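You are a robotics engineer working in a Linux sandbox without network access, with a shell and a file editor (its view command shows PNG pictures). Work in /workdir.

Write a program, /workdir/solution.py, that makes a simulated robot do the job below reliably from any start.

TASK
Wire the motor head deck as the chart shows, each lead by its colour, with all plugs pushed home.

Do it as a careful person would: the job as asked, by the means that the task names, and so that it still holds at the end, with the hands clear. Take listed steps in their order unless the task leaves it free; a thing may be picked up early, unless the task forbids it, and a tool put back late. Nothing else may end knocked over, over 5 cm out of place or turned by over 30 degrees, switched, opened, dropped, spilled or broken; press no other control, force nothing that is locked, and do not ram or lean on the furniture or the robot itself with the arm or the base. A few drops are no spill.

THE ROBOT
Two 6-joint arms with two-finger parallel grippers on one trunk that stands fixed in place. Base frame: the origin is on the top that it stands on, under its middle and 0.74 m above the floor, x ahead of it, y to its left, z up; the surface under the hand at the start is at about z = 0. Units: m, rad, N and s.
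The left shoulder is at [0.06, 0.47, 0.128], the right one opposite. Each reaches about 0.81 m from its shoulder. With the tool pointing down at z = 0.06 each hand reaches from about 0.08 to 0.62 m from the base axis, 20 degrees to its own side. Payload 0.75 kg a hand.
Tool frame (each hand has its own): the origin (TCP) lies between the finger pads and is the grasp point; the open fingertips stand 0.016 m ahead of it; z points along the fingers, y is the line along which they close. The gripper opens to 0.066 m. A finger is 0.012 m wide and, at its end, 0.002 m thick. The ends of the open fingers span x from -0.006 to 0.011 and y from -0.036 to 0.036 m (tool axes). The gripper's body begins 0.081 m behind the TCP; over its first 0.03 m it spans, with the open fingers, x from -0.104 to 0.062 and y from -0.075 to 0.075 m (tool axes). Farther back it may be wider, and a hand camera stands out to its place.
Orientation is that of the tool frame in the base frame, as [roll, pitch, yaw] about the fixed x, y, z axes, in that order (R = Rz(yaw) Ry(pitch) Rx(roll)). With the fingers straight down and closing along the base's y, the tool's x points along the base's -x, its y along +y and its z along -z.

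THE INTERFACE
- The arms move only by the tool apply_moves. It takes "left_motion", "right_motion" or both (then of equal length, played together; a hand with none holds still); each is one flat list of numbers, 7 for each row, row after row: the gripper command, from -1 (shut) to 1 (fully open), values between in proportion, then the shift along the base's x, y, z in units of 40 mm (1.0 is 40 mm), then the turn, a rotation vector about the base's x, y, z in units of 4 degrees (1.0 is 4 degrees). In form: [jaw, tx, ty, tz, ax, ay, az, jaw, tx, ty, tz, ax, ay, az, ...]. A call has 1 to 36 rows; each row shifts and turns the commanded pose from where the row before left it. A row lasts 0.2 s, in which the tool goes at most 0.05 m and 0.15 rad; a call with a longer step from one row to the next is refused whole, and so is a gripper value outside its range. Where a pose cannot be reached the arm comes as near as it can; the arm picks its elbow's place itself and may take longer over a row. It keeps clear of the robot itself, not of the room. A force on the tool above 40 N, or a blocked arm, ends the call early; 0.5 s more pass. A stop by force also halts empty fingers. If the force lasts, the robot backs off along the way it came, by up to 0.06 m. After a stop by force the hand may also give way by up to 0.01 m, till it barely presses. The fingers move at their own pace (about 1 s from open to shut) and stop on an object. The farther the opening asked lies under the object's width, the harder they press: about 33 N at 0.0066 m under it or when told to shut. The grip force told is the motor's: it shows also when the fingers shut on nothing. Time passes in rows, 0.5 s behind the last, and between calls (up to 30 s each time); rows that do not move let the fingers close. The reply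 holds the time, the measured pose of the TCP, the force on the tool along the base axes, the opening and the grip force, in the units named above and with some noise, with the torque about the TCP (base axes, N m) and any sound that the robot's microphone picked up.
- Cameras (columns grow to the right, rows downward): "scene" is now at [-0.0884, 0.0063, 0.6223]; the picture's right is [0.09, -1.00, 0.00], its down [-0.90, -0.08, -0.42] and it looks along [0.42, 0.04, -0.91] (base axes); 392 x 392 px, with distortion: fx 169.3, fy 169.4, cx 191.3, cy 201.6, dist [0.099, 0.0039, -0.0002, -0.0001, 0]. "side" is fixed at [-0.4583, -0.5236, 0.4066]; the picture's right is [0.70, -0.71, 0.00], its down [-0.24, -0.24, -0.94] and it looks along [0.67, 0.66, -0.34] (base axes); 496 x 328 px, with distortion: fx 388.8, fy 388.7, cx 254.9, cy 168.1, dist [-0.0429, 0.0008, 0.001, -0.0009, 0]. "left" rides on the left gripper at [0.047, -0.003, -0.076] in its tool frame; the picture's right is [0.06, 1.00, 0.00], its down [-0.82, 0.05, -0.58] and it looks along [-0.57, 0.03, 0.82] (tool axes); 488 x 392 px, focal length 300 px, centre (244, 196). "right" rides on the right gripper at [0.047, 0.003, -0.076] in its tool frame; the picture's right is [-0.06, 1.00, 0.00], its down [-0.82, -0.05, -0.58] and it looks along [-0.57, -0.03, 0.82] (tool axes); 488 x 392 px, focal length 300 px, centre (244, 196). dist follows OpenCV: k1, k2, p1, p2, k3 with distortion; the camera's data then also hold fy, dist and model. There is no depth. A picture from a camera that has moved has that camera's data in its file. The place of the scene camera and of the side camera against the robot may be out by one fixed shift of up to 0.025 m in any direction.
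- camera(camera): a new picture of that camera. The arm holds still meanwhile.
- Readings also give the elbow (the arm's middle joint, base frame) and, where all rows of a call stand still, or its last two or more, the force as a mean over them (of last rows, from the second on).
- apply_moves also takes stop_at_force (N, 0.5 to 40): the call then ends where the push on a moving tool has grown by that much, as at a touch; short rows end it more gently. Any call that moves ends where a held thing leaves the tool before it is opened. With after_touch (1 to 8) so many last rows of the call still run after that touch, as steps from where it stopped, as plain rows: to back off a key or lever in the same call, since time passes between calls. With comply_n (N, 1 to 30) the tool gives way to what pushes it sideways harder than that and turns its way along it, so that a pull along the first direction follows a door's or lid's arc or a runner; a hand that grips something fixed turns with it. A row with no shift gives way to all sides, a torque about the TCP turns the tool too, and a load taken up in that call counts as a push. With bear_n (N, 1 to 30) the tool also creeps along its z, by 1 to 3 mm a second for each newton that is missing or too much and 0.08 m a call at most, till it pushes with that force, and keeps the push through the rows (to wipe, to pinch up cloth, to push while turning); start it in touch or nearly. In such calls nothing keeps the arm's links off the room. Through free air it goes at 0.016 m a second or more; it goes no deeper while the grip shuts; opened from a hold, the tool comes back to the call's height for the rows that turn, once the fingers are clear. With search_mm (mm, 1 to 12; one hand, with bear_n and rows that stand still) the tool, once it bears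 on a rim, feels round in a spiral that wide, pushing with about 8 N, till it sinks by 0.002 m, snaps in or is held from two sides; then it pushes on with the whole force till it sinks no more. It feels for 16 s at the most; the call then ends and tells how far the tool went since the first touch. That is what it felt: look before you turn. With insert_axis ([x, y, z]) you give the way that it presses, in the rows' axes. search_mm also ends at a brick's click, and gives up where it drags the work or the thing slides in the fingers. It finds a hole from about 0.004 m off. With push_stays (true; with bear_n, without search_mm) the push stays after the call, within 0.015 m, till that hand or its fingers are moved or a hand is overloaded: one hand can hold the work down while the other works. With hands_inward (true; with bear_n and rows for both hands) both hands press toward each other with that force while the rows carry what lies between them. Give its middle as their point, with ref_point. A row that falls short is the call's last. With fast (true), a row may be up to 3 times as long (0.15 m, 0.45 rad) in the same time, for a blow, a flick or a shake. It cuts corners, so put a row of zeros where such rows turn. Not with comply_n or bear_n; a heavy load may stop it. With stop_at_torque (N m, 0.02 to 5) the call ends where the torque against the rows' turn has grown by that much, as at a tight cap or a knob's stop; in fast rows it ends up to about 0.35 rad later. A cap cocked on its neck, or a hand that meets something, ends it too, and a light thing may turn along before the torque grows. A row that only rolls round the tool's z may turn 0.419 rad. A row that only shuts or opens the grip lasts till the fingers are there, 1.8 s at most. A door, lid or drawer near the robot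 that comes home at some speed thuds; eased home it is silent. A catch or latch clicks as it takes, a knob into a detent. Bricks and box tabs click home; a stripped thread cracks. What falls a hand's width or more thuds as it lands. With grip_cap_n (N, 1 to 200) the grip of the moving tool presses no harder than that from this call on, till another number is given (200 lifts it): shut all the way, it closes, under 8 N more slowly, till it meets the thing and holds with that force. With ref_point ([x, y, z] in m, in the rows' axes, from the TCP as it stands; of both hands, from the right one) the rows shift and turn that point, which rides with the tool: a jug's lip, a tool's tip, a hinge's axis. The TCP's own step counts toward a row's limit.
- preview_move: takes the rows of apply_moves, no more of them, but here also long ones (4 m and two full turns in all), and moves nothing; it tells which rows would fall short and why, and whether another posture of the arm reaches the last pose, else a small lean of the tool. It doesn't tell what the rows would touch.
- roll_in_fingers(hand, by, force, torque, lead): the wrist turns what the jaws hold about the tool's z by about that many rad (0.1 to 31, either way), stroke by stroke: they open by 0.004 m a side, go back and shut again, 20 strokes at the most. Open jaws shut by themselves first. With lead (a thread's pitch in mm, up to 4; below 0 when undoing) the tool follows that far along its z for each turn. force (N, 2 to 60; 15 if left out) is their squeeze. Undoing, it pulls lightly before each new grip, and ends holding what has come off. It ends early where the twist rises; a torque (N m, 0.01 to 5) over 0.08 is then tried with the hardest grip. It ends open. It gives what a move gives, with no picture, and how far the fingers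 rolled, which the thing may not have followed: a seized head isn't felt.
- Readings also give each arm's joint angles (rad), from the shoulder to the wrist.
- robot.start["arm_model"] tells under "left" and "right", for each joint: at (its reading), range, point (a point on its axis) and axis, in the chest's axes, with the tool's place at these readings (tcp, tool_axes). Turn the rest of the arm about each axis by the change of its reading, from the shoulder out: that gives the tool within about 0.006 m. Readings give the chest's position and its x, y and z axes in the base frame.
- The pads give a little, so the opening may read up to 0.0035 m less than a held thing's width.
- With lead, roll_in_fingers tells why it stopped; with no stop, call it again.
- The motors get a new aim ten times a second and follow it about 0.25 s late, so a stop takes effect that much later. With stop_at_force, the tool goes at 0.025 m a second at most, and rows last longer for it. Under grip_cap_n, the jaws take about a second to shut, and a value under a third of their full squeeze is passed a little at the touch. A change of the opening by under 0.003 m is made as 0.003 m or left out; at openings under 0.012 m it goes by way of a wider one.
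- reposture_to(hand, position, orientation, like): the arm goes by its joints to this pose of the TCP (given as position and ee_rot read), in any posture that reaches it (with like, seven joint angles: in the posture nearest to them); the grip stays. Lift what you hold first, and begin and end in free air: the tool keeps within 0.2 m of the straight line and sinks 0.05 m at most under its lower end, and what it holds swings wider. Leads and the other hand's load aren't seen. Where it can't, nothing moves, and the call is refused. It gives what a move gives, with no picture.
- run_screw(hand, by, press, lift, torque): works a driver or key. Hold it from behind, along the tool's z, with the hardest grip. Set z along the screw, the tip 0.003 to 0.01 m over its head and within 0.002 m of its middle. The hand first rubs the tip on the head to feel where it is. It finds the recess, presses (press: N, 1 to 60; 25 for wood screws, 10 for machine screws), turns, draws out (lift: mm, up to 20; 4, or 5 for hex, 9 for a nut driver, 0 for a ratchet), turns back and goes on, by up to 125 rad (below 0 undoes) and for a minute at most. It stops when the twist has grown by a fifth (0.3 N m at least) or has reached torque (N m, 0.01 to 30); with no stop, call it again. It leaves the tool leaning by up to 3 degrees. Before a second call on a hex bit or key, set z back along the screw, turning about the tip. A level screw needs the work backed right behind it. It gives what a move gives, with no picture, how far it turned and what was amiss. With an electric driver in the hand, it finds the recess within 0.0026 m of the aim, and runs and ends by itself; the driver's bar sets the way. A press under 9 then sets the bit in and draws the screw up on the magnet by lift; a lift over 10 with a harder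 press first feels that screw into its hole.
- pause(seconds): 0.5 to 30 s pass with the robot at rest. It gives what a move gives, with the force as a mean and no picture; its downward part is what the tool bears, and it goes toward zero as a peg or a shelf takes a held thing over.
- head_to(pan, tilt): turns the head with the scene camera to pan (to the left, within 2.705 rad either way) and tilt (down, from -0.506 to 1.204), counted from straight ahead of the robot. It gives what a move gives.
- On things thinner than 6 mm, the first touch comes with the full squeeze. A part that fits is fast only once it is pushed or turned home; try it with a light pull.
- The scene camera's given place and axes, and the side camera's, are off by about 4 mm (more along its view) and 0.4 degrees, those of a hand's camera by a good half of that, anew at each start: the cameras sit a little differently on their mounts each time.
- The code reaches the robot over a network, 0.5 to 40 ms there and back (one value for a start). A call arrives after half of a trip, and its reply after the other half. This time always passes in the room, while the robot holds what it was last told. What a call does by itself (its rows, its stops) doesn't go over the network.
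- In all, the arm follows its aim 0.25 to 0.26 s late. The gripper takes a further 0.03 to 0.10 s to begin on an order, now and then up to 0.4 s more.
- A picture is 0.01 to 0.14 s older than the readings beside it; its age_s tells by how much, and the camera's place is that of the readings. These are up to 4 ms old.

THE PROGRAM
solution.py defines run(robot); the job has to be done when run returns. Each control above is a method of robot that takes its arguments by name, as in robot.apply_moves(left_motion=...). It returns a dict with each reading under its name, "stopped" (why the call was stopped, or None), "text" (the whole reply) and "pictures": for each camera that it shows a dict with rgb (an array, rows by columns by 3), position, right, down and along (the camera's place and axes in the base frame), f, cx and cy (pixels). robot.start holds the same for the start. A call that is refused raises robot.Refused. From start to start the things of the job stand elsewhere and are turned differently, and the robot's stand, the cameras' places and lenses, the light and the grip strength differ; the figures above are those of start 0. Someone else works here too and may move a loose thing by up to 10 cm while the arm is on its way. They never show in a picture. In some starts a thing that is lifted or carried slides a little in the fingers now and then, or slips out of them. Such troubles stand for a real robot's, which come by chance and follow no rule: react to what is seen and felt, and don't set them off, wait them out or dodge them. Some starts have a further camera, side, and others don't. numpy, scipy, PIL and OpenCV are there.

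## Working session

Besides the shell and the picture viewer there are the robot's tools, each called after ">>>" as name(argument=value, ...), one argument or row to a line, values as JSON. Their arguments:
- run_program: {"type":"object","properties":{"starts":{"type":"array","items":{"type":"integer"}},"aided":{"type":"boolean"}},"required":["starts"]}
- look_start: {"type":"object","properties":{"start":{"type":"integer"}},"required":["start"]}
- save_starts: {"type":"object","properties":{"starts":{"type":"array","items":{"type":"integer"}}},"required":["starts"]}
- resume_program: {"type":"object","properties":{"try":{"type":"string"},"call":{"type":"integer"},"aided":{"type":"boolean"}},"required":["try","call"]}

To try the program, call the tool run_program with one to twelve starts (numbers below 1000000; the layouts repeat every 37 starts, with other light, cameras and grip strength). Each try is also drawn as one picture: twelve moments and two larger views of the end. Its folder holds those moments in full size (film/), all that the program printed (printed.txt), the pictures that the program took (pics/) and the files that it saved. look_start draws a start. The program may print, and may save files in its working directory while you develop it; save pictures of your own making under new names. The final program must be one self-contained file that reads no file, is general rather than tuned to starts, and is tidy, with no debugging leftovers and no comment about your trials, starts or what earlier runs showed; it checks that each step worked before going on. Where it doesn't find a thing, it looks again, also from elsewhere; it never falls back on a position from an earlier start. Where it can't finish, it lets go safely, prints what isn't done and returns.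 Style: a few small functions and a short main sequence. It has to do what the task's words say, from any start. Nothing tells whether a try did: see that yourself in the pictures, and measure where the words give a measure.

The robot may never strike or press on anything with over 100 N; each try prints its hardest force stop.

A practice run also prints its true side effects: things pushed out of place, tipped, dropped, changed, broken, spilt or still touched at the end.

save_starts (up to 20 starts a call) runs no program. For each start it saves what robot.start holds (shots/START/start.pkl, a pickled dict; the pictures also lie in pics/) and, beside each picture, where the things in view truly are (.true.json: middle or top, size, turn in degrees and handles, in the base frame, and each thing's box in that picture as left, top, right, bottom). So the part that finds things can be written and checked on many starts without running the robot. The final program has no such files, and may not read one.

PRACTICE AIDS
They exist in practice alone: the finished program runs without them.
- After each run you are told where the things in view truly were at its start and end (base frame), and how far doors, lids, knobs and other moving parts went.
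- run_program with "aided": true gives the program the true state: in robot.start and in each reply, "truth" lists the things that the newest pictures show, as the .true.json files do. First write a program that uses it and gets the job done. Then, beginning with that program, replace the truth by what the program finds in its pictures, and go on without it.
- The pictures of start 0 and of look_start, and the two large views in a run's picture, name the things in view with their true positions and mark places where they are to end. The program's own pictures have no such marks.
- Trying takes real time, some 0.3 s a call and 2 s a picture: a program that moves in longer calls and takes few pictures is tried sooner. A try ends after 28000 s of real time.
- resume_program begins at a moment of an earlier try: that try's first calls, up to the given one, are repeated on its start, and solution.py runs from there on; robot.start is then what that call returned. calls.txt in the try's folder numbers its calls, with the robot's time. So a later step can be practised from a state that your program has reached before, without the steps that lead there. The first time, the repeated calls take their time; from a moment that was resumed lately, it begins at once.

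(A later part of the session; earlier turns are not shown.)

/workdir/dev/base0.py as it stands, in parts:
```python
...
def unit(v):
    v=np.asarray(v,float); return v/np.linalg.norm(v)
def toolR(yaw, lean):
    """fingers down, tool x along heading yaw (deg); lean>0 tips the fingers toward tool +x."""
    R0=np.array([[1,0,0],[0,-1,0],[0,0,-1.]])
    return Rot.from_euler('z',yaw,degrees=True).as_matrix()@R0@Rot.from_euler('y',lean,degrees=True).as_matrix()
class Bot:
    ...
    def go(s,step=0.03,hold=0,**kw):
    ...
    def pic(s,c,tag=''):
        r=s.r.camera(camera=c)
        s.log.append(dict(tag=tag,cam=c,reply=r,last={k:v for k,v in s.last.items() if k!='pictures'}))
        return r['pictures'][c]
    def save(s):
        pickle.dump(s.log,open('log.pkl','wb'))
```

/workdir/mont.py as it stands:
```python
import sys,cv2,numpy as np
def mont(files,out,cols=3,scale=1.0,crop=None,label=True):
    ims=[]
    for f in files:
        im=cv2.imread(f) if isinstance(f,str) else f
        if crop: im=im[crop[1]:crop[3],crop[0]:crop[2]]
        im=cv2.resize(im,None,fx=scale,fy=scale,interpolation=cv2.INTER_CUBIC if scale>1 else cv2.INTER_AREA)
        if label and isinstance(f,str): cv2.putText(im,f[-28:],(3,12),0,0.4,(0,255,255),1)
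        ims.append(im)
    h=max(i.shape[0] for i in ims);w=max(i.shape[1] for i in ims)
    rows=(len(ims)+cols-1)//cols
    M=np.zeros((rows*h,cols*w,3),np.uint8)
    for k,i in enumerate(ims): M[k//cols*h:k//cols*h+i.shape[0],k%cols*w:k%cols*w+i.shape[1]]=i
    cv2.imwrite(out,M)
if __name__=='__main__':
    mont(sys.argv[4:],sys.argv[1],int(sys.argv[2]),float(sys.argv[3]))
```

View /workdir/tmp/a.png

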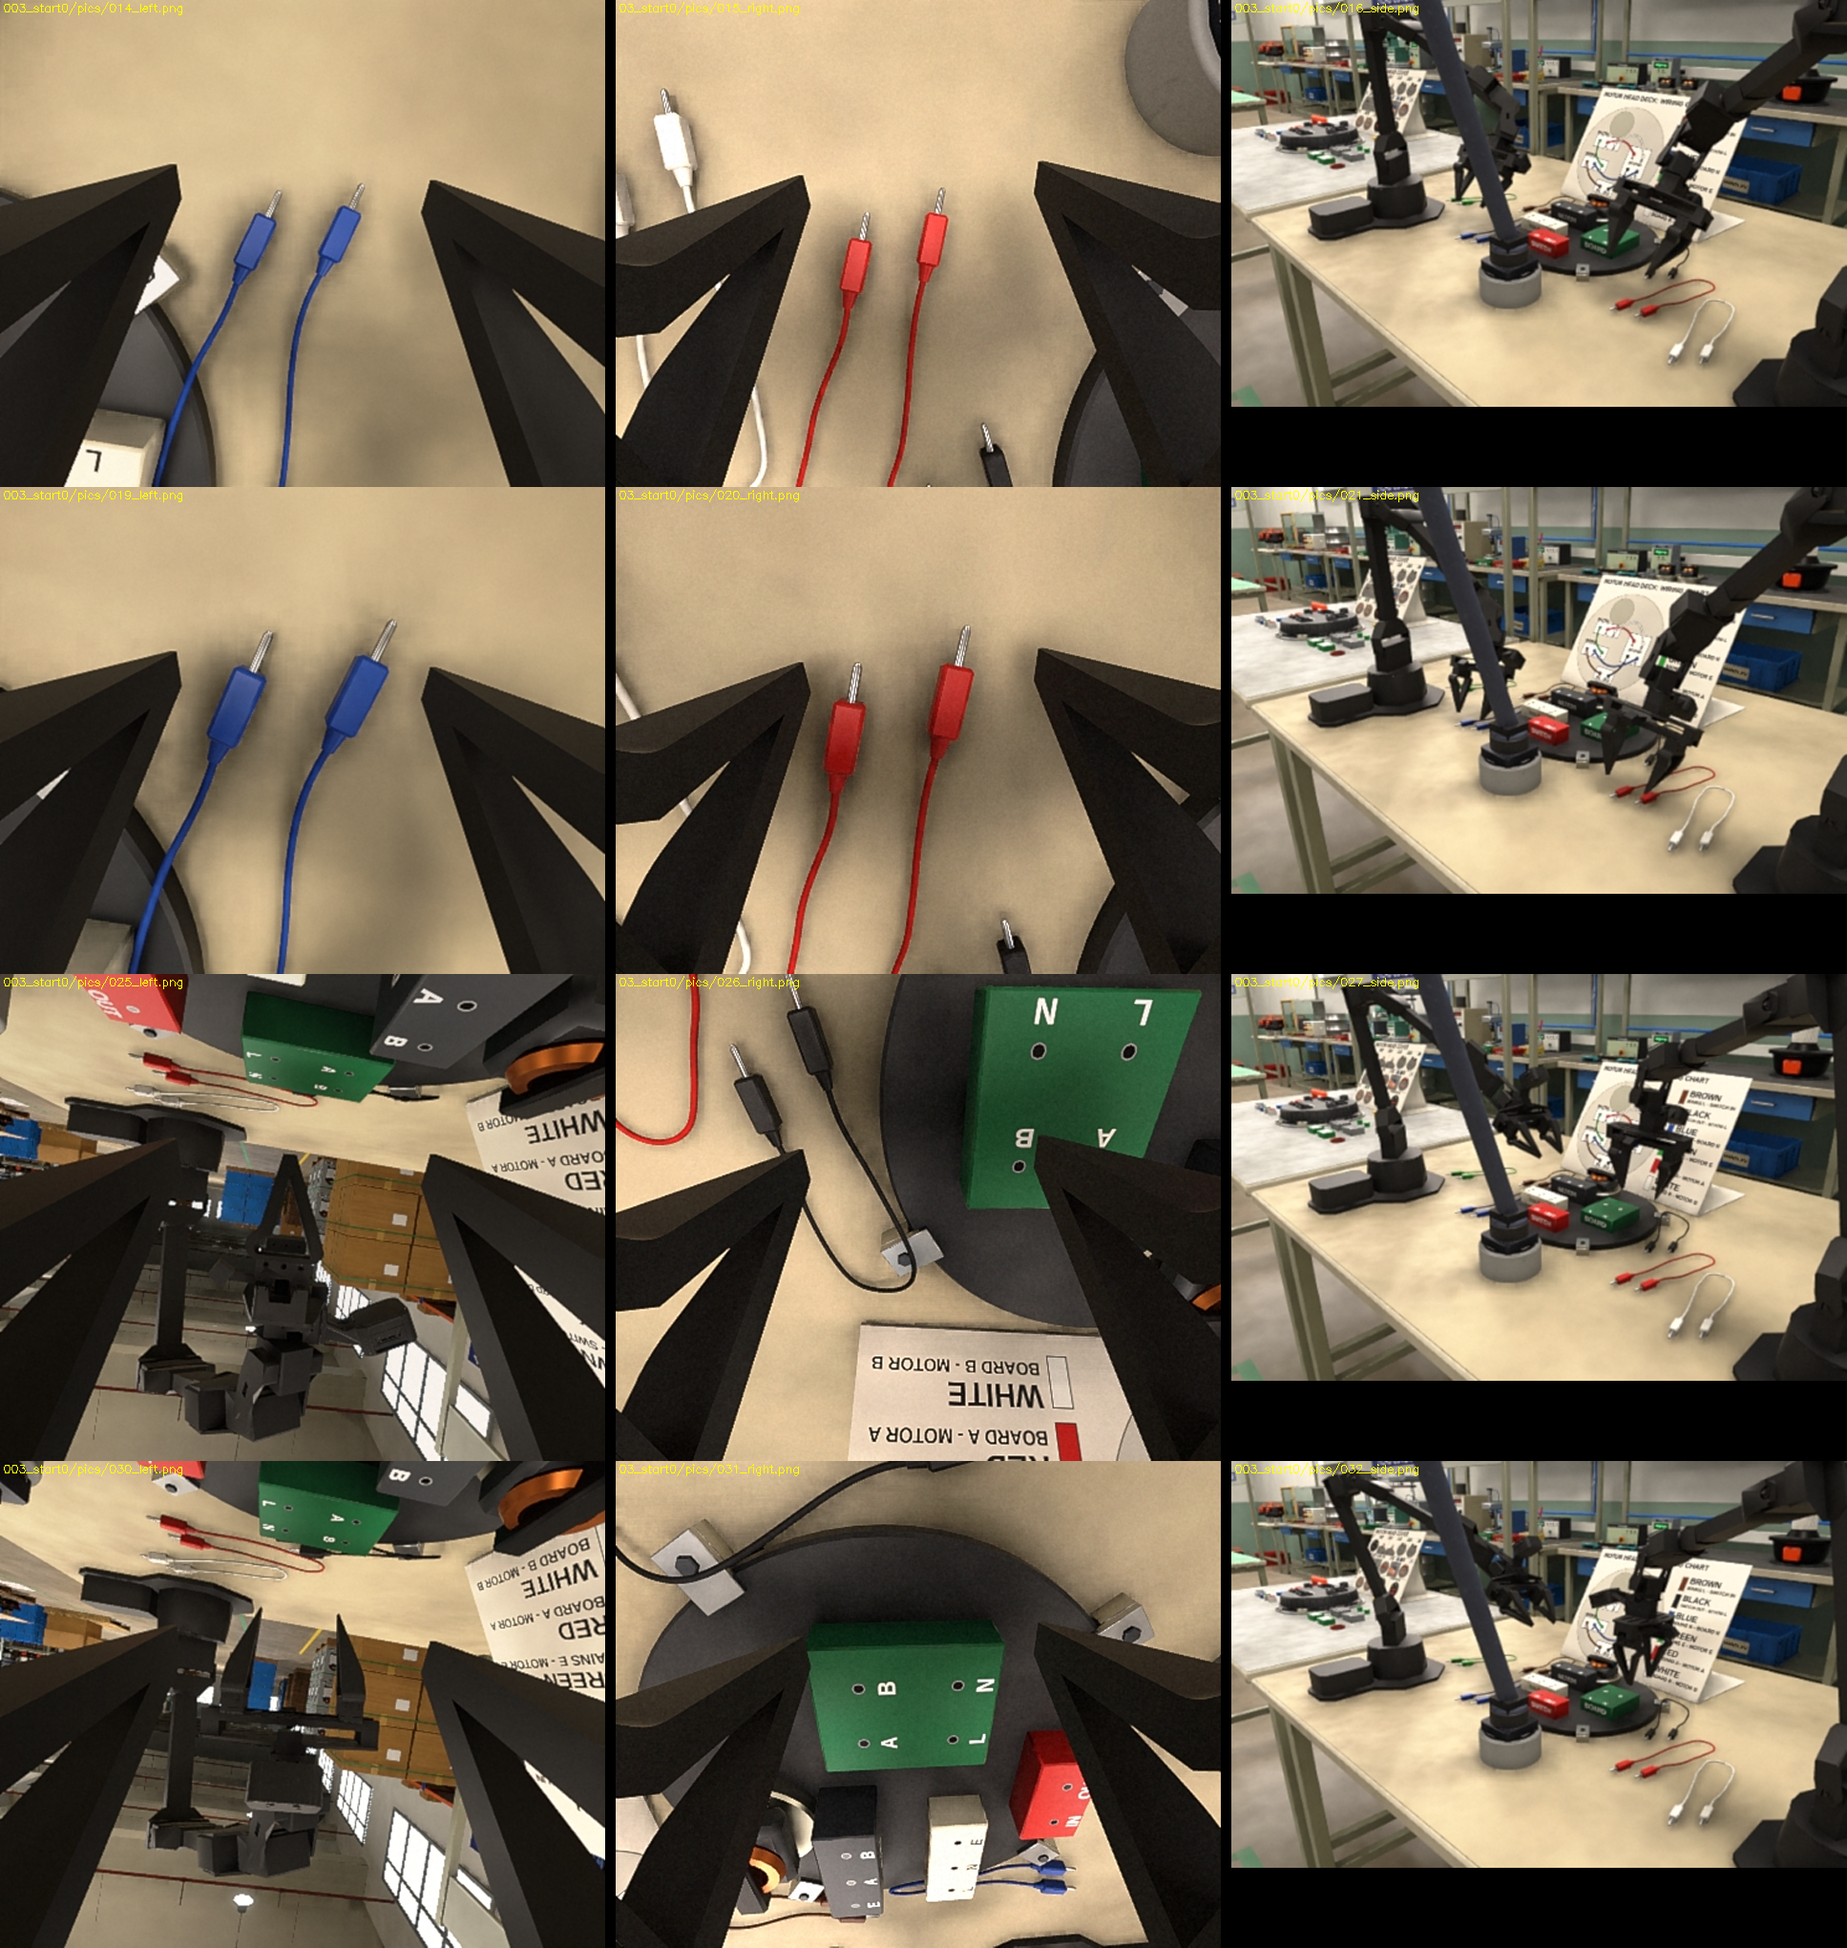

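View /workdir/tmp/b.png

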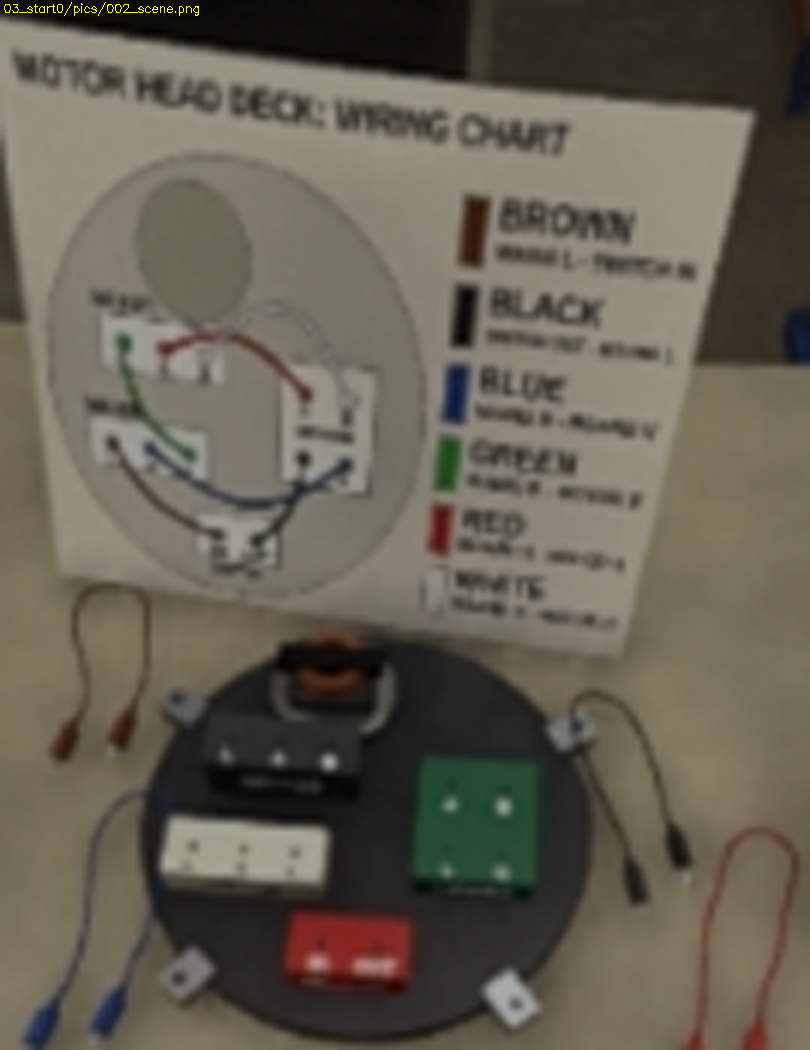

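```bash
cd /workdir; cat > dev/e2.py <<'E'
def run(robot):
    b=Bot(robot)
    b.go(left=([0.25,0.3,0.25],toolR(180,0)),right=([0.25,-0.3,0.25],toolR(180,0)))
    C=np.array([0.225,0.03,0.05])
    look=unit([-0.52,0,0.855]); camt=np.array([0.047,0,-0.076])
    for h,sg in(('left',1),('right',-1)):
        for yaw,lean,dist,dx,dy in [(180,35,.27,0,0),(180,20,.24,0.02,0),(180,0,.25,0.04,0),(180-45*sg,0,.24,0.02,0.02*sg),(180-90*sg,0,.24,0,0.04*sg),(180-90*sg,-20,.24,0,0.04*sg),(180-90*sg,20,.24,0,0.02*sg),(180-90*sg,35,.2,0,0),(180-135*sg,20,.22,0,0),(180-90*sg,10,.22,0,0),(180,20,.2,0,0),(180+45*sg,10,.22,0,-0.02*sg),(180+90*sg,0,.22,0,-0.04*sg),(180+90*sg,20,.22,0,-0.02*sg),(180,35,.22,0,0)]:
            R=toolR(yaw,lean)
            p=C+[dx,dy,0]-R@look*dist-R@camt
            b.go(hold=2,**{h:(p,R)})
            b.pic(h)
        b.go(**{h:([0.25,0.3*sg,0.25],toolR(180,0))})
    b.save()
E
cat dev/base0.py dev/e2.py > solution.py
```

```text
(no output)
```

>>> run_program(
  starts=[0],
  aided=true,
)

```text
start 0: the program ran to its end; ended at 74 s after 63 calls; force stops 0; side effects: none; picture: runs/004_start0/film.png
truly, at the start (base frame, m): brown lead middle [0.376, 0.249, 0.002]; brown bullet plug middle [0.283, 0.264, 0.006], turned -101.0 degrees; brown bullet plug middle [0.297, 0.227, 0.006], turned -101.0 degrees; black lead middle [0.302, -0.116, 0.009]; black bullet plug middle [0.207, -0.13, 0.006], turned -76.0 degrees; black bullet plug middle [0.234, -0.158, 0.006], turned -76.0 degrees; blue lead middle [0.183, 0.203, 0.01]; blue bullet plug middle [0.082, 0.234, 0.006], turned -105.0 degrees; blue bullet plug middle [0.093, 0.196, 0.006], turned -105.0 degrees; green lead middle [0.286, 0.391, 0.002]; green bullet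 plug middle [0.204, 0.445, 0.006], turned -114.0 degrees; green bullet plug middle [0.208, 0.406, 0.006], turned -114.0 degrees; red lead middle [0.19, -0.198, 0.002]; red bullet plug middle [0.089, -0.157, 0.006], turned -103.0 degrees; red bullet plug middle [0.1, -0.195, 0.006], turned -103.0 degrees; white lead middle [0.148, -0.273, 0.002]
truly, at the end (base frame, m): brown lead middle [0.376, 0.249, 0.002]; brown bullet plug middle [0.283, 0.264, 0.006], turned -101.0 degrees; brown bullet plug middle [0.297, 0.227, 0.006], turned -101.0 degrees; black lead middle [0.302, -0.116, 0.009]; black bullet plug middle [0.207, -0.13, 0.006], turned -76.0 degrees; black bullet plug middle [0.234, -0.158, 0.006], turned -76.0 degrees; blue lead middle [0.183, 0.203, 0.01]; blue bullet plug middle [0.082, 0.234, 0.006], turned -105.0 degrees; blue bullet plug middle [0.093, 0.196, 0.006], turned -105.0 degrees; green lead middle [0.286, 0.391, 0.002]; green bullet plug middle [0.204, 0.445, 0.006], turned -114.0 degrees; green bullet plug middle [0.208, 0.406, 0.006], turned -114.0 degrees; red lead middle [0.19, -0.198, 0.002]; red bullet plug middle [0.089, -0.157, 0.006], turned -103.0 degrees; red bullet plug middle [0.1, -0.195, 0.006], turned -103.0 degrees; white lead middle [0.148, -0.273, 0.002]
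w 0.0659 q [1.134, 0.569, 0.0, 0.892, 0.255, 1.815, 1.19] None
t=44.1 right cmd [0.1821 0.03   0.1876] err mm [  2.8 -39.3  -4.6] deg [-0.6 -4.5  0.4] F [1.6, 5.1, 1.1] w 0.0659 q [1.339, 0.415, 0.0, 1.145, -0.079, 1.574, 1.332] None
t=46.5 right cmd [ 0.19   -0.045   0.1791] err mm [ -0.8 -38.6   0.3] deg [ 2.9 -2.2  0. ] F [0.6, 3.1, 1.0] w 0.0659 q [1.258, 0.131, 0.0, 1.571, -0.023, 1.382, 0.475] None
t=48.8 right cmd [ 0.225  -0.0877  0.1791] err mm [ -0.9 -38.6   1.5] deg [3.5 1.7 0.2] F [1.1, 3.6, 0.2] w 0.0659 q [1.098, 0.056, 0.0, 1.663, 0.054, 1.382, -0.485] None
t=50.4 right cmd [ 0.225  -0.1272  0.1447] err mm [ -1.  -40.7   3.8] deg [3.9 1.7 0.6] F [0.7, 3.1, 0.4] w 0.0659 q [0.915, -0.204, 0.0, 2.124, 0.347, 0.934, -0.831] None
t=52.5 right cmd [ 0.225  -0.0189  0.1978] err mm [  2.3 -44.    3.3] deg [ 4.1  1.6 -0.3] F [-0.8, -5.1, -2.2] w 0.0659 q [1.213, 0.494, 0.0, 0.979, -0.073, 1.939, -0.375] None
t=53.5 right cmd [0.225  0.0378 0.1604] err mm [  2.3 -70.5  20.4] deg [11.2  1.7 -0.6] F [-2.4, -6.3, -2.2] w 0.0659 q [1.248, 0.777, 0.0, 0.581, -0.122, 2.185, -0.372] None
t=55.9 right cmd [0.2427 0.0123 0.1782] err mm [ -2.  -65.8  13.9] deg [ 6.2 10.1 -0.4] F [1.1, 4.6, 0.6] w 0.0659 q [1.211, 0.412, 0.0, 1.126, -0.115, 1.709, -1.157] None
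t=58.3 right cmd [ 0.225  -0.0169  0.172 ] err mm [ -1.  -67.1  17.2] deg [10.8  1.6  0.4] F [1.9, 4.5, 0.3] w 0.0659 q [1.154, 0.208, 0.0, 1.431, 0.031, 1.503, -0.431] None
t=61.8 right cmd [0.204  0.03   0.1586] err mm [  1.4 -72.9  22. ] deg [ -0.3 -11.8  -0. ] F [-0.8, -4.4, -0.4] w 0.0659 q [1.185, 0.363, 0.0, 1.239, 0.131, 1.599, 1.185] None
t=64.2 right cmd [0.1919 0.0831 0.172 ] err mm [  3.1 -71.3  21.1] deg [-9.3 -9.   0.4] F [-1.2, -6.2, -1.7] w 0.0659 q [1.314, 0.555, 0.0, 0.878, -0.042, 1.737, 2.086] None
t=65.6 right cmd [0.225  0.1373 0.162 ] err mm [ -17.  -101.1   29.1] deg [-6.9 -1.3 26.3] F [-0.3, -1.5, 0.9] w 0.0659 q [1.314, 0.906, 0.0, 0.243, -0.086, 2.087, 2.388] None
t=67.3 right cmd [0.225  0.075  0.1782] err mm [ -22.1 -100.8   13.5] deg [-8.9 -8.8 24.4] F [-0.7, -0.6, -2.0] w 0.0659 q [1.246, 0.234, 0.0, 1.398, 0.033, 1.309, 2.363] None
t=70.9 right cmd [0.2341 0.03   0.1803] err mm [ -20.6 -103.7   26.7] deg [15.  -5.5 20.2] F [-3.1, -3.2, -1.8] w 0.0659 q [0.995, 0.372, 0.0, 1.216, 0.463, 1.801, 0.616] None
t=73.9 right cmd [ 0.25 -0.3   0.25] err mm [ -16.8 -100.4   32.4] deg [ 1.7 -5.6 26.2] F [1.2, 0.8, 1.8] w 0.0659 q [0.365, -0.614, 0.0, 1.937, 0.016, 1.719, -0.089] None
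```

```bash
cd /workdir; R=$(ls -d runs/* | tail -1); cut -c1-200 $R/printed.txt | grep -v None; python3 mont.py tmp/a.png 6 0.65 $(ls $R/pics/*left.png | tail -n +2) $(ls $R/pics/*right.png | tail -n +2)
```

```text
(no output)
```

View /workdir/tmp/a.png

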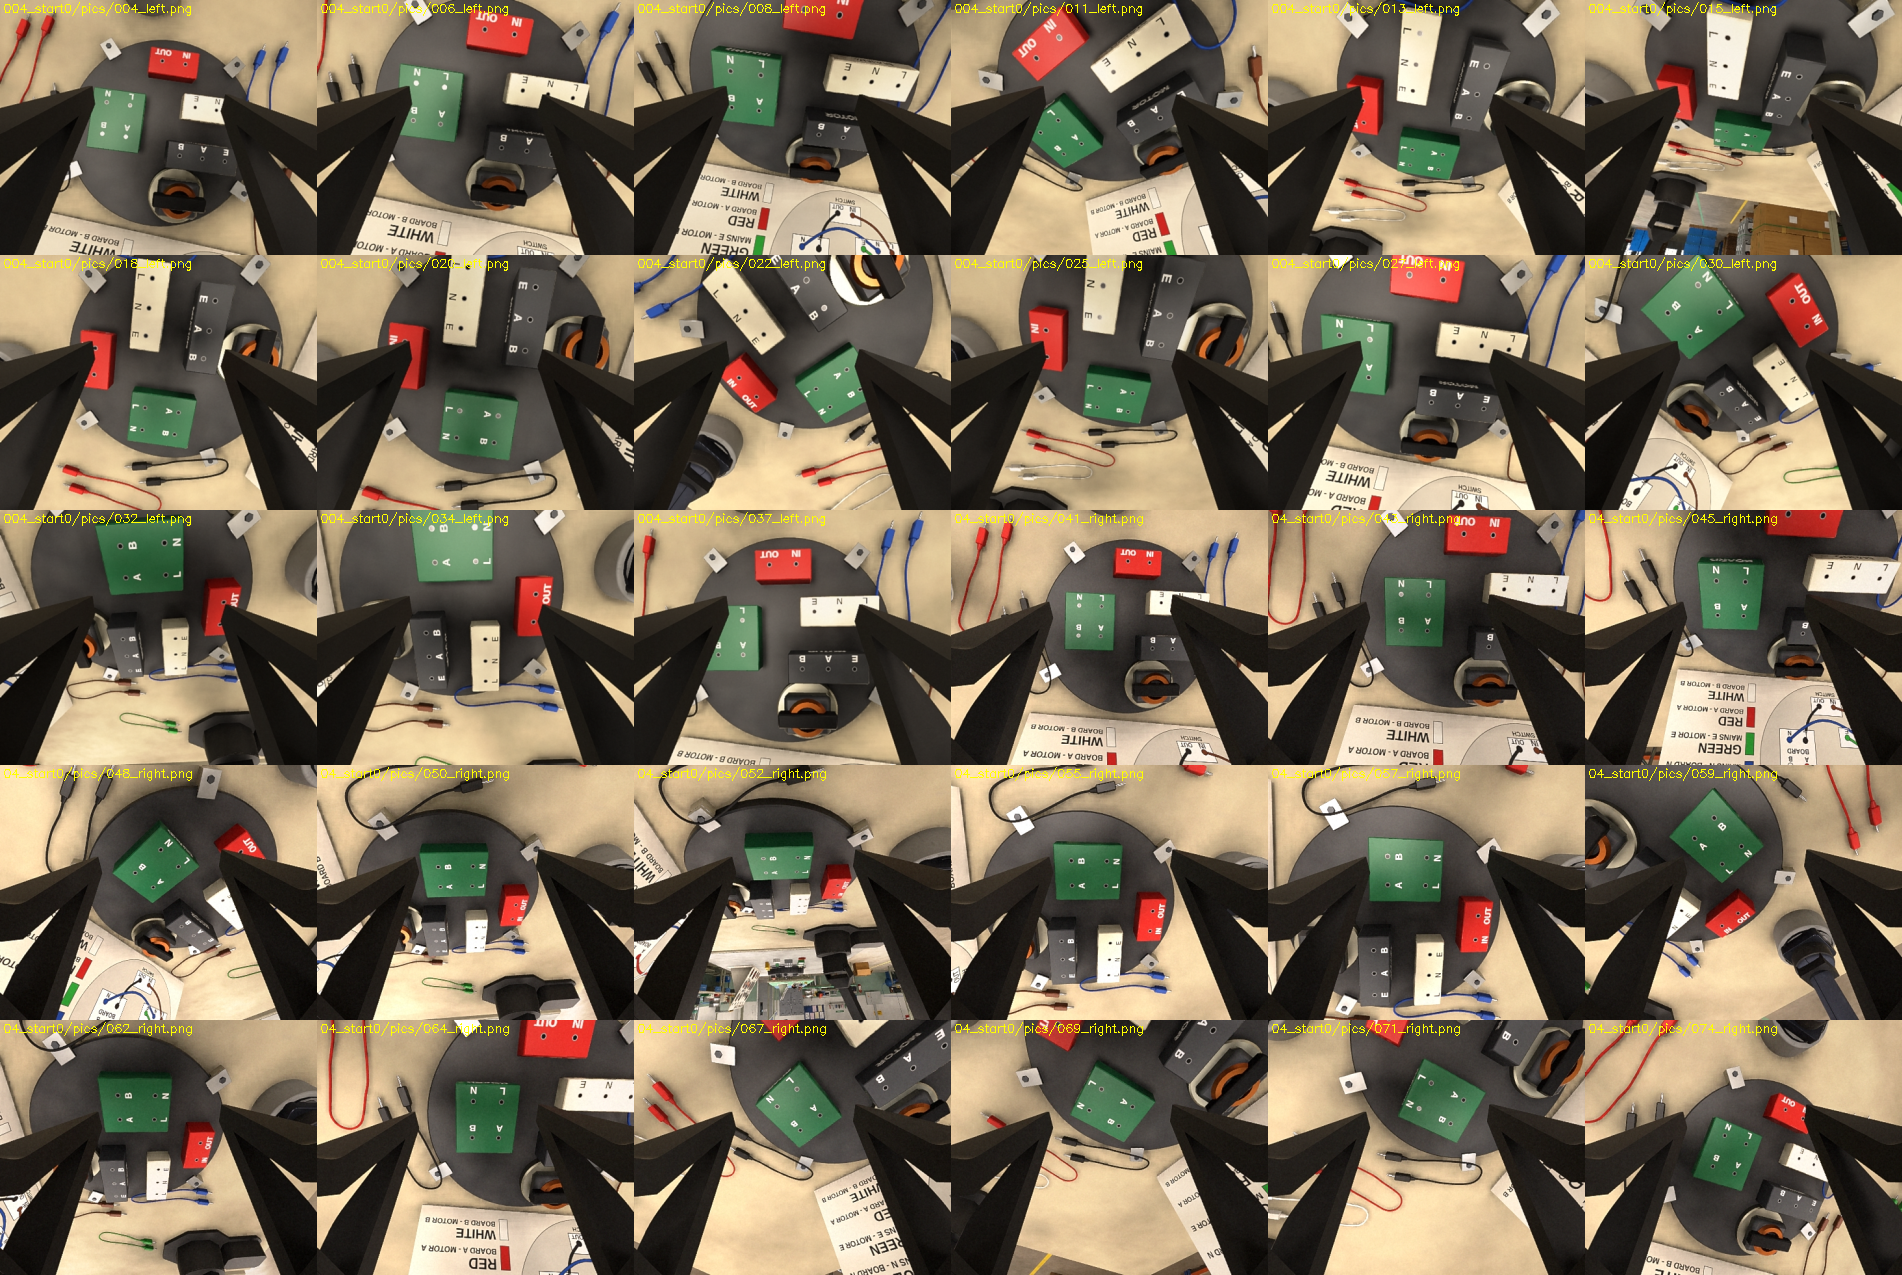

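```bash
cd /workdir; R=runs/004_start0; cut -c1-190 $R/printed.txt | sed -n 8,20p; python3 - <<'E'
import pickle
L=pickle.load(open('runs/004_start0/log.pkl','rb'))
for l in L[15:16]+L[21:22]: print(l['last']['text'][-900:]); print(l['last'].keys())
E
cat > dev/ba0.py <<'E'
import numpy as np, cv2, json, pickle
from scipy.optimize import least_squares
from scipy.spatial.transform import Rotation as Rot
np.set_printoptions(precision=4, suppress=True, linewidth=160)
obs={'004_left':dict(SW_OUT=(230,43),SW_IN=(275.5,50),BD_N=(119.5,122.5),BD_L=(166,129.5),BD_A=(156.5,191),MA_E=(293.5,135.5),MA_N=(335,142),MA_L=(376.5,148),MO_B=(261,229),MO_A=(306,235.5),MO_E=(350.5,241.5)),
'006_left':dict(BD_L=(45,116.5),MA_E=(247,130),MA_N=(311,141),MO_B=(189,276),MO_A=(256,286),MO_E=(321,295)),
'008_left':dict(SW_OUT=(374,16.5),SW_IN=(444.5,28.5),BD_N=(199,145),BD_L=(267,155.5),BD_B=(187.5,234.5),BD_A=(253,243.5),MA_E=(453.5,164)),
'011_left':dict(SW_OUT=(257,78.5),SW_IN=(336,92),BD_L=(159,211.5),BD_A=(155,284),MA_E=(344.5,219.5),MO_B=(288.5,340),MO_A=(343.5,346)),
'031_right':dict(BD_B=(195.7,183.7),BD_A=(199.7,227.3),BD_N=(275.9,181.3),BD_L=(271.9,224.1),MO_B=(186.2,318.5),MO_A=(190.2,340),MO_E=(193.3,358.2),MA_E=(275.9,307.4),MA_N=(274.3,328.1),MA_L=(272.7,346.3),SW_OUT=(363.9,263),SW_IN=(353.6,290.8))}
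names=sorted({k for o in obs.values() for k in o})
cams={k:json.load(open('runs/003_start0/pics/%s.json'%k)) for k in obs}
def RT(c): return np.array([c['right'],c['down'],c['along']]).T,np.array(c['position'])
def res(x):
    P=dict(zip(names,x[:36].reshape(12,3))); out=[]
    for i,k in enumerate(obs):
        R,t=RT(cams[k]); d=x[36+6*i:42+6*i]
        R=Rot.from_rotvec(d[:3]).as_matrix()@R; t=t+d[3:]
        for n,uv in obs[k].items():
            q=R.T@(P[n]-t); out+=list(q[:2]/q[2]*cams[k]['f']+[243.5,195.5]-np.array(uv)+.25)
        out+=list(d[:3]/0.06)+list(d[3:]/0.005)
    for b in('SW','BD','MA','MO'):
        z=np.array([P[n][2] for n in names if n[:2]==b]); out+=list((z-z.mean())/1e-4)
    return np.array(out)
x=np.r_[np.tile([.22,.03,.05],12),np.zeros(30)]
r=least_squares(res,x); print(np.sqrt((r.fun**2).mean()))
P=dict(zip(names,r.x[:36].reshape(12,3)))
e=P['MA_L']-P['MA_E']+P['MO_E']-P['MO_B']; yaw=np.arctan2(-e[0],e[1]); print('yaw',np.degrees(yaw))
for n in names: print(n,P[n],(Rot.from_euler('z',-yaw).apply(P[n]-[.225,.03,0])*1e3).round(1))
for i,k in enumerate(obs): print(k,np.degrees(r.x[36+6*i:39+6*i]),r.x[39+6*i:42+6*i]*1e3)
E
python3 dev/ba0.py
```

```text
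t=14.8 left cmd [0.225  0.1872 0.1447] err mm [-2.5  0.3  4.6] deg [ 0.2  1.8 -0.5] F [1.6, -2.3, 0.1] w 0.0659 q [0.904, -0.23, 0.0, 2.129, 0.281, 1.007, -0.792] None
t=16.9 left cmd [0.225  0.0789 0.1978] err mm [-0.1  2.8  3.8] deg [0.  1.9 0.2] F [-1.2, 4.2, -1.4] w 0.0659 q [1.211, 0.468, 0.0, 1.035, -0.099, 1.977, -0.386] None
t=17.9 left cmd [0.225  0.0222 0.1604] err mm [ 0.1 29.8 19.8] deg [-7.   1.9  0.5] F [-1.2, 5.4, -1.2] w 0.0659 q [1.246, 0.721, 0.0, 0.709, -0.145, 2.183, -0.38] None
t=20.3 left cmd [0.2427 0.0477 0.1782] err mm [-2.7 24.6 14.4] deg [-3.1  6.6  0.6] F [1.7, -4.3, 0.7] w 0.0659 q [1.23, 0.365, 0.0, 1.206, -0.188, 1.71, -1.138] None
t=22.6 left cmd [0.225  0.0769 0.172 ] err mm [-2.3 25.3 15.1] deg [-6.   1.8 -0.6] F [0.9, -3.4, 0.9] w 0.0659 q [1.155, 0.202, 0.0, 1.447, -0.002, 1.569, -0.429] None
t=26.2 left cmd [0.204  0.03   0.1586] err mm [-3.6 28.8 21. ] deg [-0.2 -7.7 -0.7] F [-1.0, 2.1, -0.8] w 0.0659 q [1.152, 0.318, 0.0, 1.318, 0.197, 1.592, 1.134] None
t=28.6 left cmd [ 0.1919 -0.0231  0.172 ] err mm [ 0.9 30.  18.8] deg [ 6.2 -6.  -0.1] F [-0.7, 5.0, -1.3] w 0.0659 q [1.283, 0.435, 0.0, 1.086, 0.024, 1.613, 2.066] None
t=30.4 left cmd [ 0.225  -0.0773  0.162 ] err mm [-6.8 41.3 24.2] deg [  6.   -0.8 -10.8] F [0.2, 2.2, -0.1] w 0.0659 q [1.286, 0.897, 0.0, 0.278, -0.058, 2.058, 2.644] None
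t=32.0 left cmd [ 0.225  -0.015   0.1782] err mm [-11.   39.9  15.2] deg [ 7.4 -3.9 -9.6] F [1.0, -4.2, 0.5] w 0.0659 q [1.211, 0.239, 0.0, 1.389, 0.065, 1.3, 2.594] None
t=35.6 left cmd [0.2341 0.03   0.1803] err mm [-10.9  42.5  23.4] deg [-5.3 -4.8 -8.1] F [-1.5, 3.4, -0.9] w 0.0659 q [0.984, 0.421, 0.0, 1.155, 0.454, 1.848, 0.878] None
t=38.2 left cmd [0.25 0.3  0.25] err mm [-9.5 38.  28.1] deg [ -0.7  -4.5 -10.3] F [0.5, -1.3, 2.1] w 0.0659 q [0.66, -0.48, 0.0, 1.866, -0.031, 1.684, 0.473] None
t=40.9 right cmd [0.2373 0.03   0.2302] err mm [  4.3 -41.6   1.2] deg [-0.1 -4.8 -1. ] F [-2.0, -2.2, -1.8] w 0.0659 q [1.018, 0.819, 0.0, 0.361, 0.553, 2.176, 1.306] None
t=42.5 right cmd [0.2161 0.03   0.1978] err mm [  3.3 -42.1  -8.4] deg [-1.5 -3.8 -0.3] F [1.3, 2.1, -0.5] w 0.0659 q [1.134, 0.569, 0.0, 0.892, 0.255, 1.815, 1.19] None
ft_ee_rot: [-3.136, 0.08, 2.96]
left_ft_force: [0.3, -0.9, 1.6]
left_torque: [0.0, 0.01, 0.06]
left_gripper_width: 0.0659
left_grip_force: 0.0
left_joint angles: [0.66, -0.482, 0.0, 1.868, -0.033, 1.682, 0.473]
left_elbow: [-0.008, 0.523, 0.421]
right_position: [0.2416, -0.0116, 0.2314]
right_ee_rot: [-3.14, -0.527, 3.124]
right_ft_force: [-2.0, -2.2, -1.8]
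right_torque: [0.05, -0.05, 0.0]
right_gripper_width: 0.0659
right_grip_force: 0.0
right_joint angles: [1.018, 0.819, 0.0, 0.361, 0.553, 2.176, 1.306]
right_elbow: [0.1959, -0.249, 0.2901]
right hand out of reach, approached as far as the arm can: row 11 (row 11: joint 5 at its end (1 is at the shoulder); short by 0.013 m and 0.017 rad)
right joints allow a turn about the tool's z of: [1.745, -4.363]
chest position: [0.0001, -0.0003, 0.1279]
chest axes: [[1.0, 0.0, 0.0], [0.0, 1.0, 0.0], [0.0, 0.0, 1.0]]
head pan, tilt: [0.087, 1.134]
dict_keys(['stopped', 'text', 't', 'left_position', 'left_ee_rot', 'left_ft_force', 'left_torque', 'left_gripper_width', 'left_grip_force', 'left_joint angles', 'left_elbow', 'right_position', 'right_ee_rot', 'right_ft_force', 'right_torque', 'right_gripper_width', 'right_grip_force', 'right_joint angles', 'right_elbow', 'right hand out of reach, approached as far as the arm can', "right joints allow a turn about the tool's z of", 'chest position', 'chest axes', 'head pan, tilt', 'truth'])
t: 52.5
left_position: [0.2402, 0.3391, 0.2769]
left_ee_rot: [-3.138, 0.079, 2.962]
left_ft_force: [0.7, -0.6, 0.6]
left_mean force: [0.51, -0.64, 0.8]
left_torque: [-0.02, 0.04, 0.01]
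left_gripper_width: 0.0659
left_grip_force: 0.1
left_joint angles: [0.658, -0.483, 0.0, 1.871, -0.033, 1.682, 0.471]
left_elbow: [-0.0091, 0.5229, 0.421]
right_position: [0.2273, -0.0629, 0.2011]
right_ee_rot: [3.112, -0.277, -1.567]
right_ft_force: [-0.8, -5.1, -2.2]
right_mean force: [-1.44, -4.16, -1.5]
right_torque: [0.05, -0.02, 0.04]
right_gripper_width: 0.0659
right_grip_force: 0.0
right_joint angles: [1.213, 0.494, 0.0, 0.979, -0.073, 1.939, -0.375]
right_elbow: [0.1281, -0.2881, 0.3639]
right joints allow a turn about the tool's z of: [3.316, -2.618]
chest position: [0.0001, -0.0003, 0.1279]
chest axes: [[1.0, 0.0, 0.0], [0.0, 1.0, 0.0], [0.0, 0.0, 1.0]]
head pan, tilt: [0.087, 1.134]
dict_keys(['stopped', 'text', 't', 'left_position', 'left_ee_rot', 'left_ft_force', 'left_mean force', 'left_torque', 'left_gripper_width', 'left_grip_force', 'left_joint angles', 'left_elbow', 'right_position', 'right_ee_rot', 'right_ft_force', 'right_mean force', 'right_torque', 'right_gripper_width', 'right_grip_force', 'right_joint angles', 'right_elbow', "right joints allow a turn about the tool's z of", 'chest position', 'chest axes', 'head pan, tilt', 'truth'])
0.2739684776112027
yaw -2.9143478285243307
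BD_A [ 0.2568 -0.0033  0.0402] [ 33.4 -31.6  40.2]
BD_B [ 0.2547 -0.0367  0.0402] [ 33.  -65.1  40.2]
BD_L [ 0.2115 -0.0008  0.0402] [-11.9 -31.4  40.2]
BD_N [ 0.2096 -0.0341  0.0402] [-12.1 -64.8  40.2]
MA_E [0.207  0.0927 0.0406] [-21.2  61.7  40.6]
MA_L [0.2097 0.1563 0.0406] [-21.7 125.3  40.6]
MA_N [0.2085 0.1241 0.0406] [-21.3  93.1  40.6]
MO_A [0.2784 0.1046 0.0551] [49.6 77.2 55.1]
MO_B [0.2764 0.073  0.0551] [49.2 45.5 55.1]
MO_E [0.2802 0.1362 0.0551] [ 49.7 108.9  55.1]
SW_IN [0.1469 0.0735 0.0436] [-80.2  39.4  43.6]
SW_OUT [0.1453 0.0402 0.0436] [-80.1   6.1  43.6]
004_left [0.7113 1.1015 1.468 ] [ 0.8711 -1.9673  0.5985]
006_left [-0.1339 -0.2092  2.5343] [ 0.7067 -1.0225 -0.2425]
008_left [0.5468 1.3698 1.7929] [-0.6575  1.8462 -0.5717]
011_left [0.0199 1.813  2.5366] [ 2.9507  3.43   -2.8117]
031_right [2.9285 2.2758 0.764 ] [-3.8711 -2.2864  3.0273]
```

```bash
cd /workdir; cat >> dev/ba0.py <<'E'
Rz=Rot.from_euler('z',yaw).as_matrix()
def rect(i,z,x0,x1,y0,y1,s=4):
    k=list(obs)[i]; R,t=RT(cams[k]); d=r.x[36+6*i:42+6*i]
    R=Rot.from_rotvec(d[:3]).as_matrix()@R; t=t+d[3:]
    X,Y=np.meshgrid(np.arange(x1,x0,-1/s),np.arange(y1,y0,-1/s),indexing='ij')
    W=np.dstack([X,Y,X*0+z])/1e3@Rz.T+[.225,.03,0]
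    q=(W-t)@R; uv=(q[...,:2]/q[...,2:]*cams[k]['f']+[243.75,195.75]).astype('f4')
    im=cv2.remap(cv2.imread('runs/003_start0/pics/%s.png'%k),uv[...,0],uv[...,1],cv2.INTER_CUBIC)
    for x in range(x0,x1,10):
        cv2.line(im,(0,int((x1-x)*s)),(2000,int((x1-x)*s)),(0,200,200),1) if x%20==0 else 0
        cv2.putText(im,str(x),(0,int((x1-x)*s)),0,.35,(0,255,255))
    for y in range(y0,y1,20):
        cv2.line(im,(int((y1-y)*s),0),(int((y1-y)*s),2000),(0,200,200),1);cv2.putText(im,str(y),(int((y1-y)*s),10),0,.35,(0,255,255))
    return im
from sys import path; path.insert(0,'.')
from mont import mont
mont([rect(0,41,-120,160,-120,180,3),rect(0,12,-120,160,-120,180,3),rect(1,55,-120,160,-120,180,3),rect(2,40.2,-120,160,-120,180,3)],'tmp/a.png',2)
E
python3 dev/ba0.py >/dev/null
```

```text
(no output)
```

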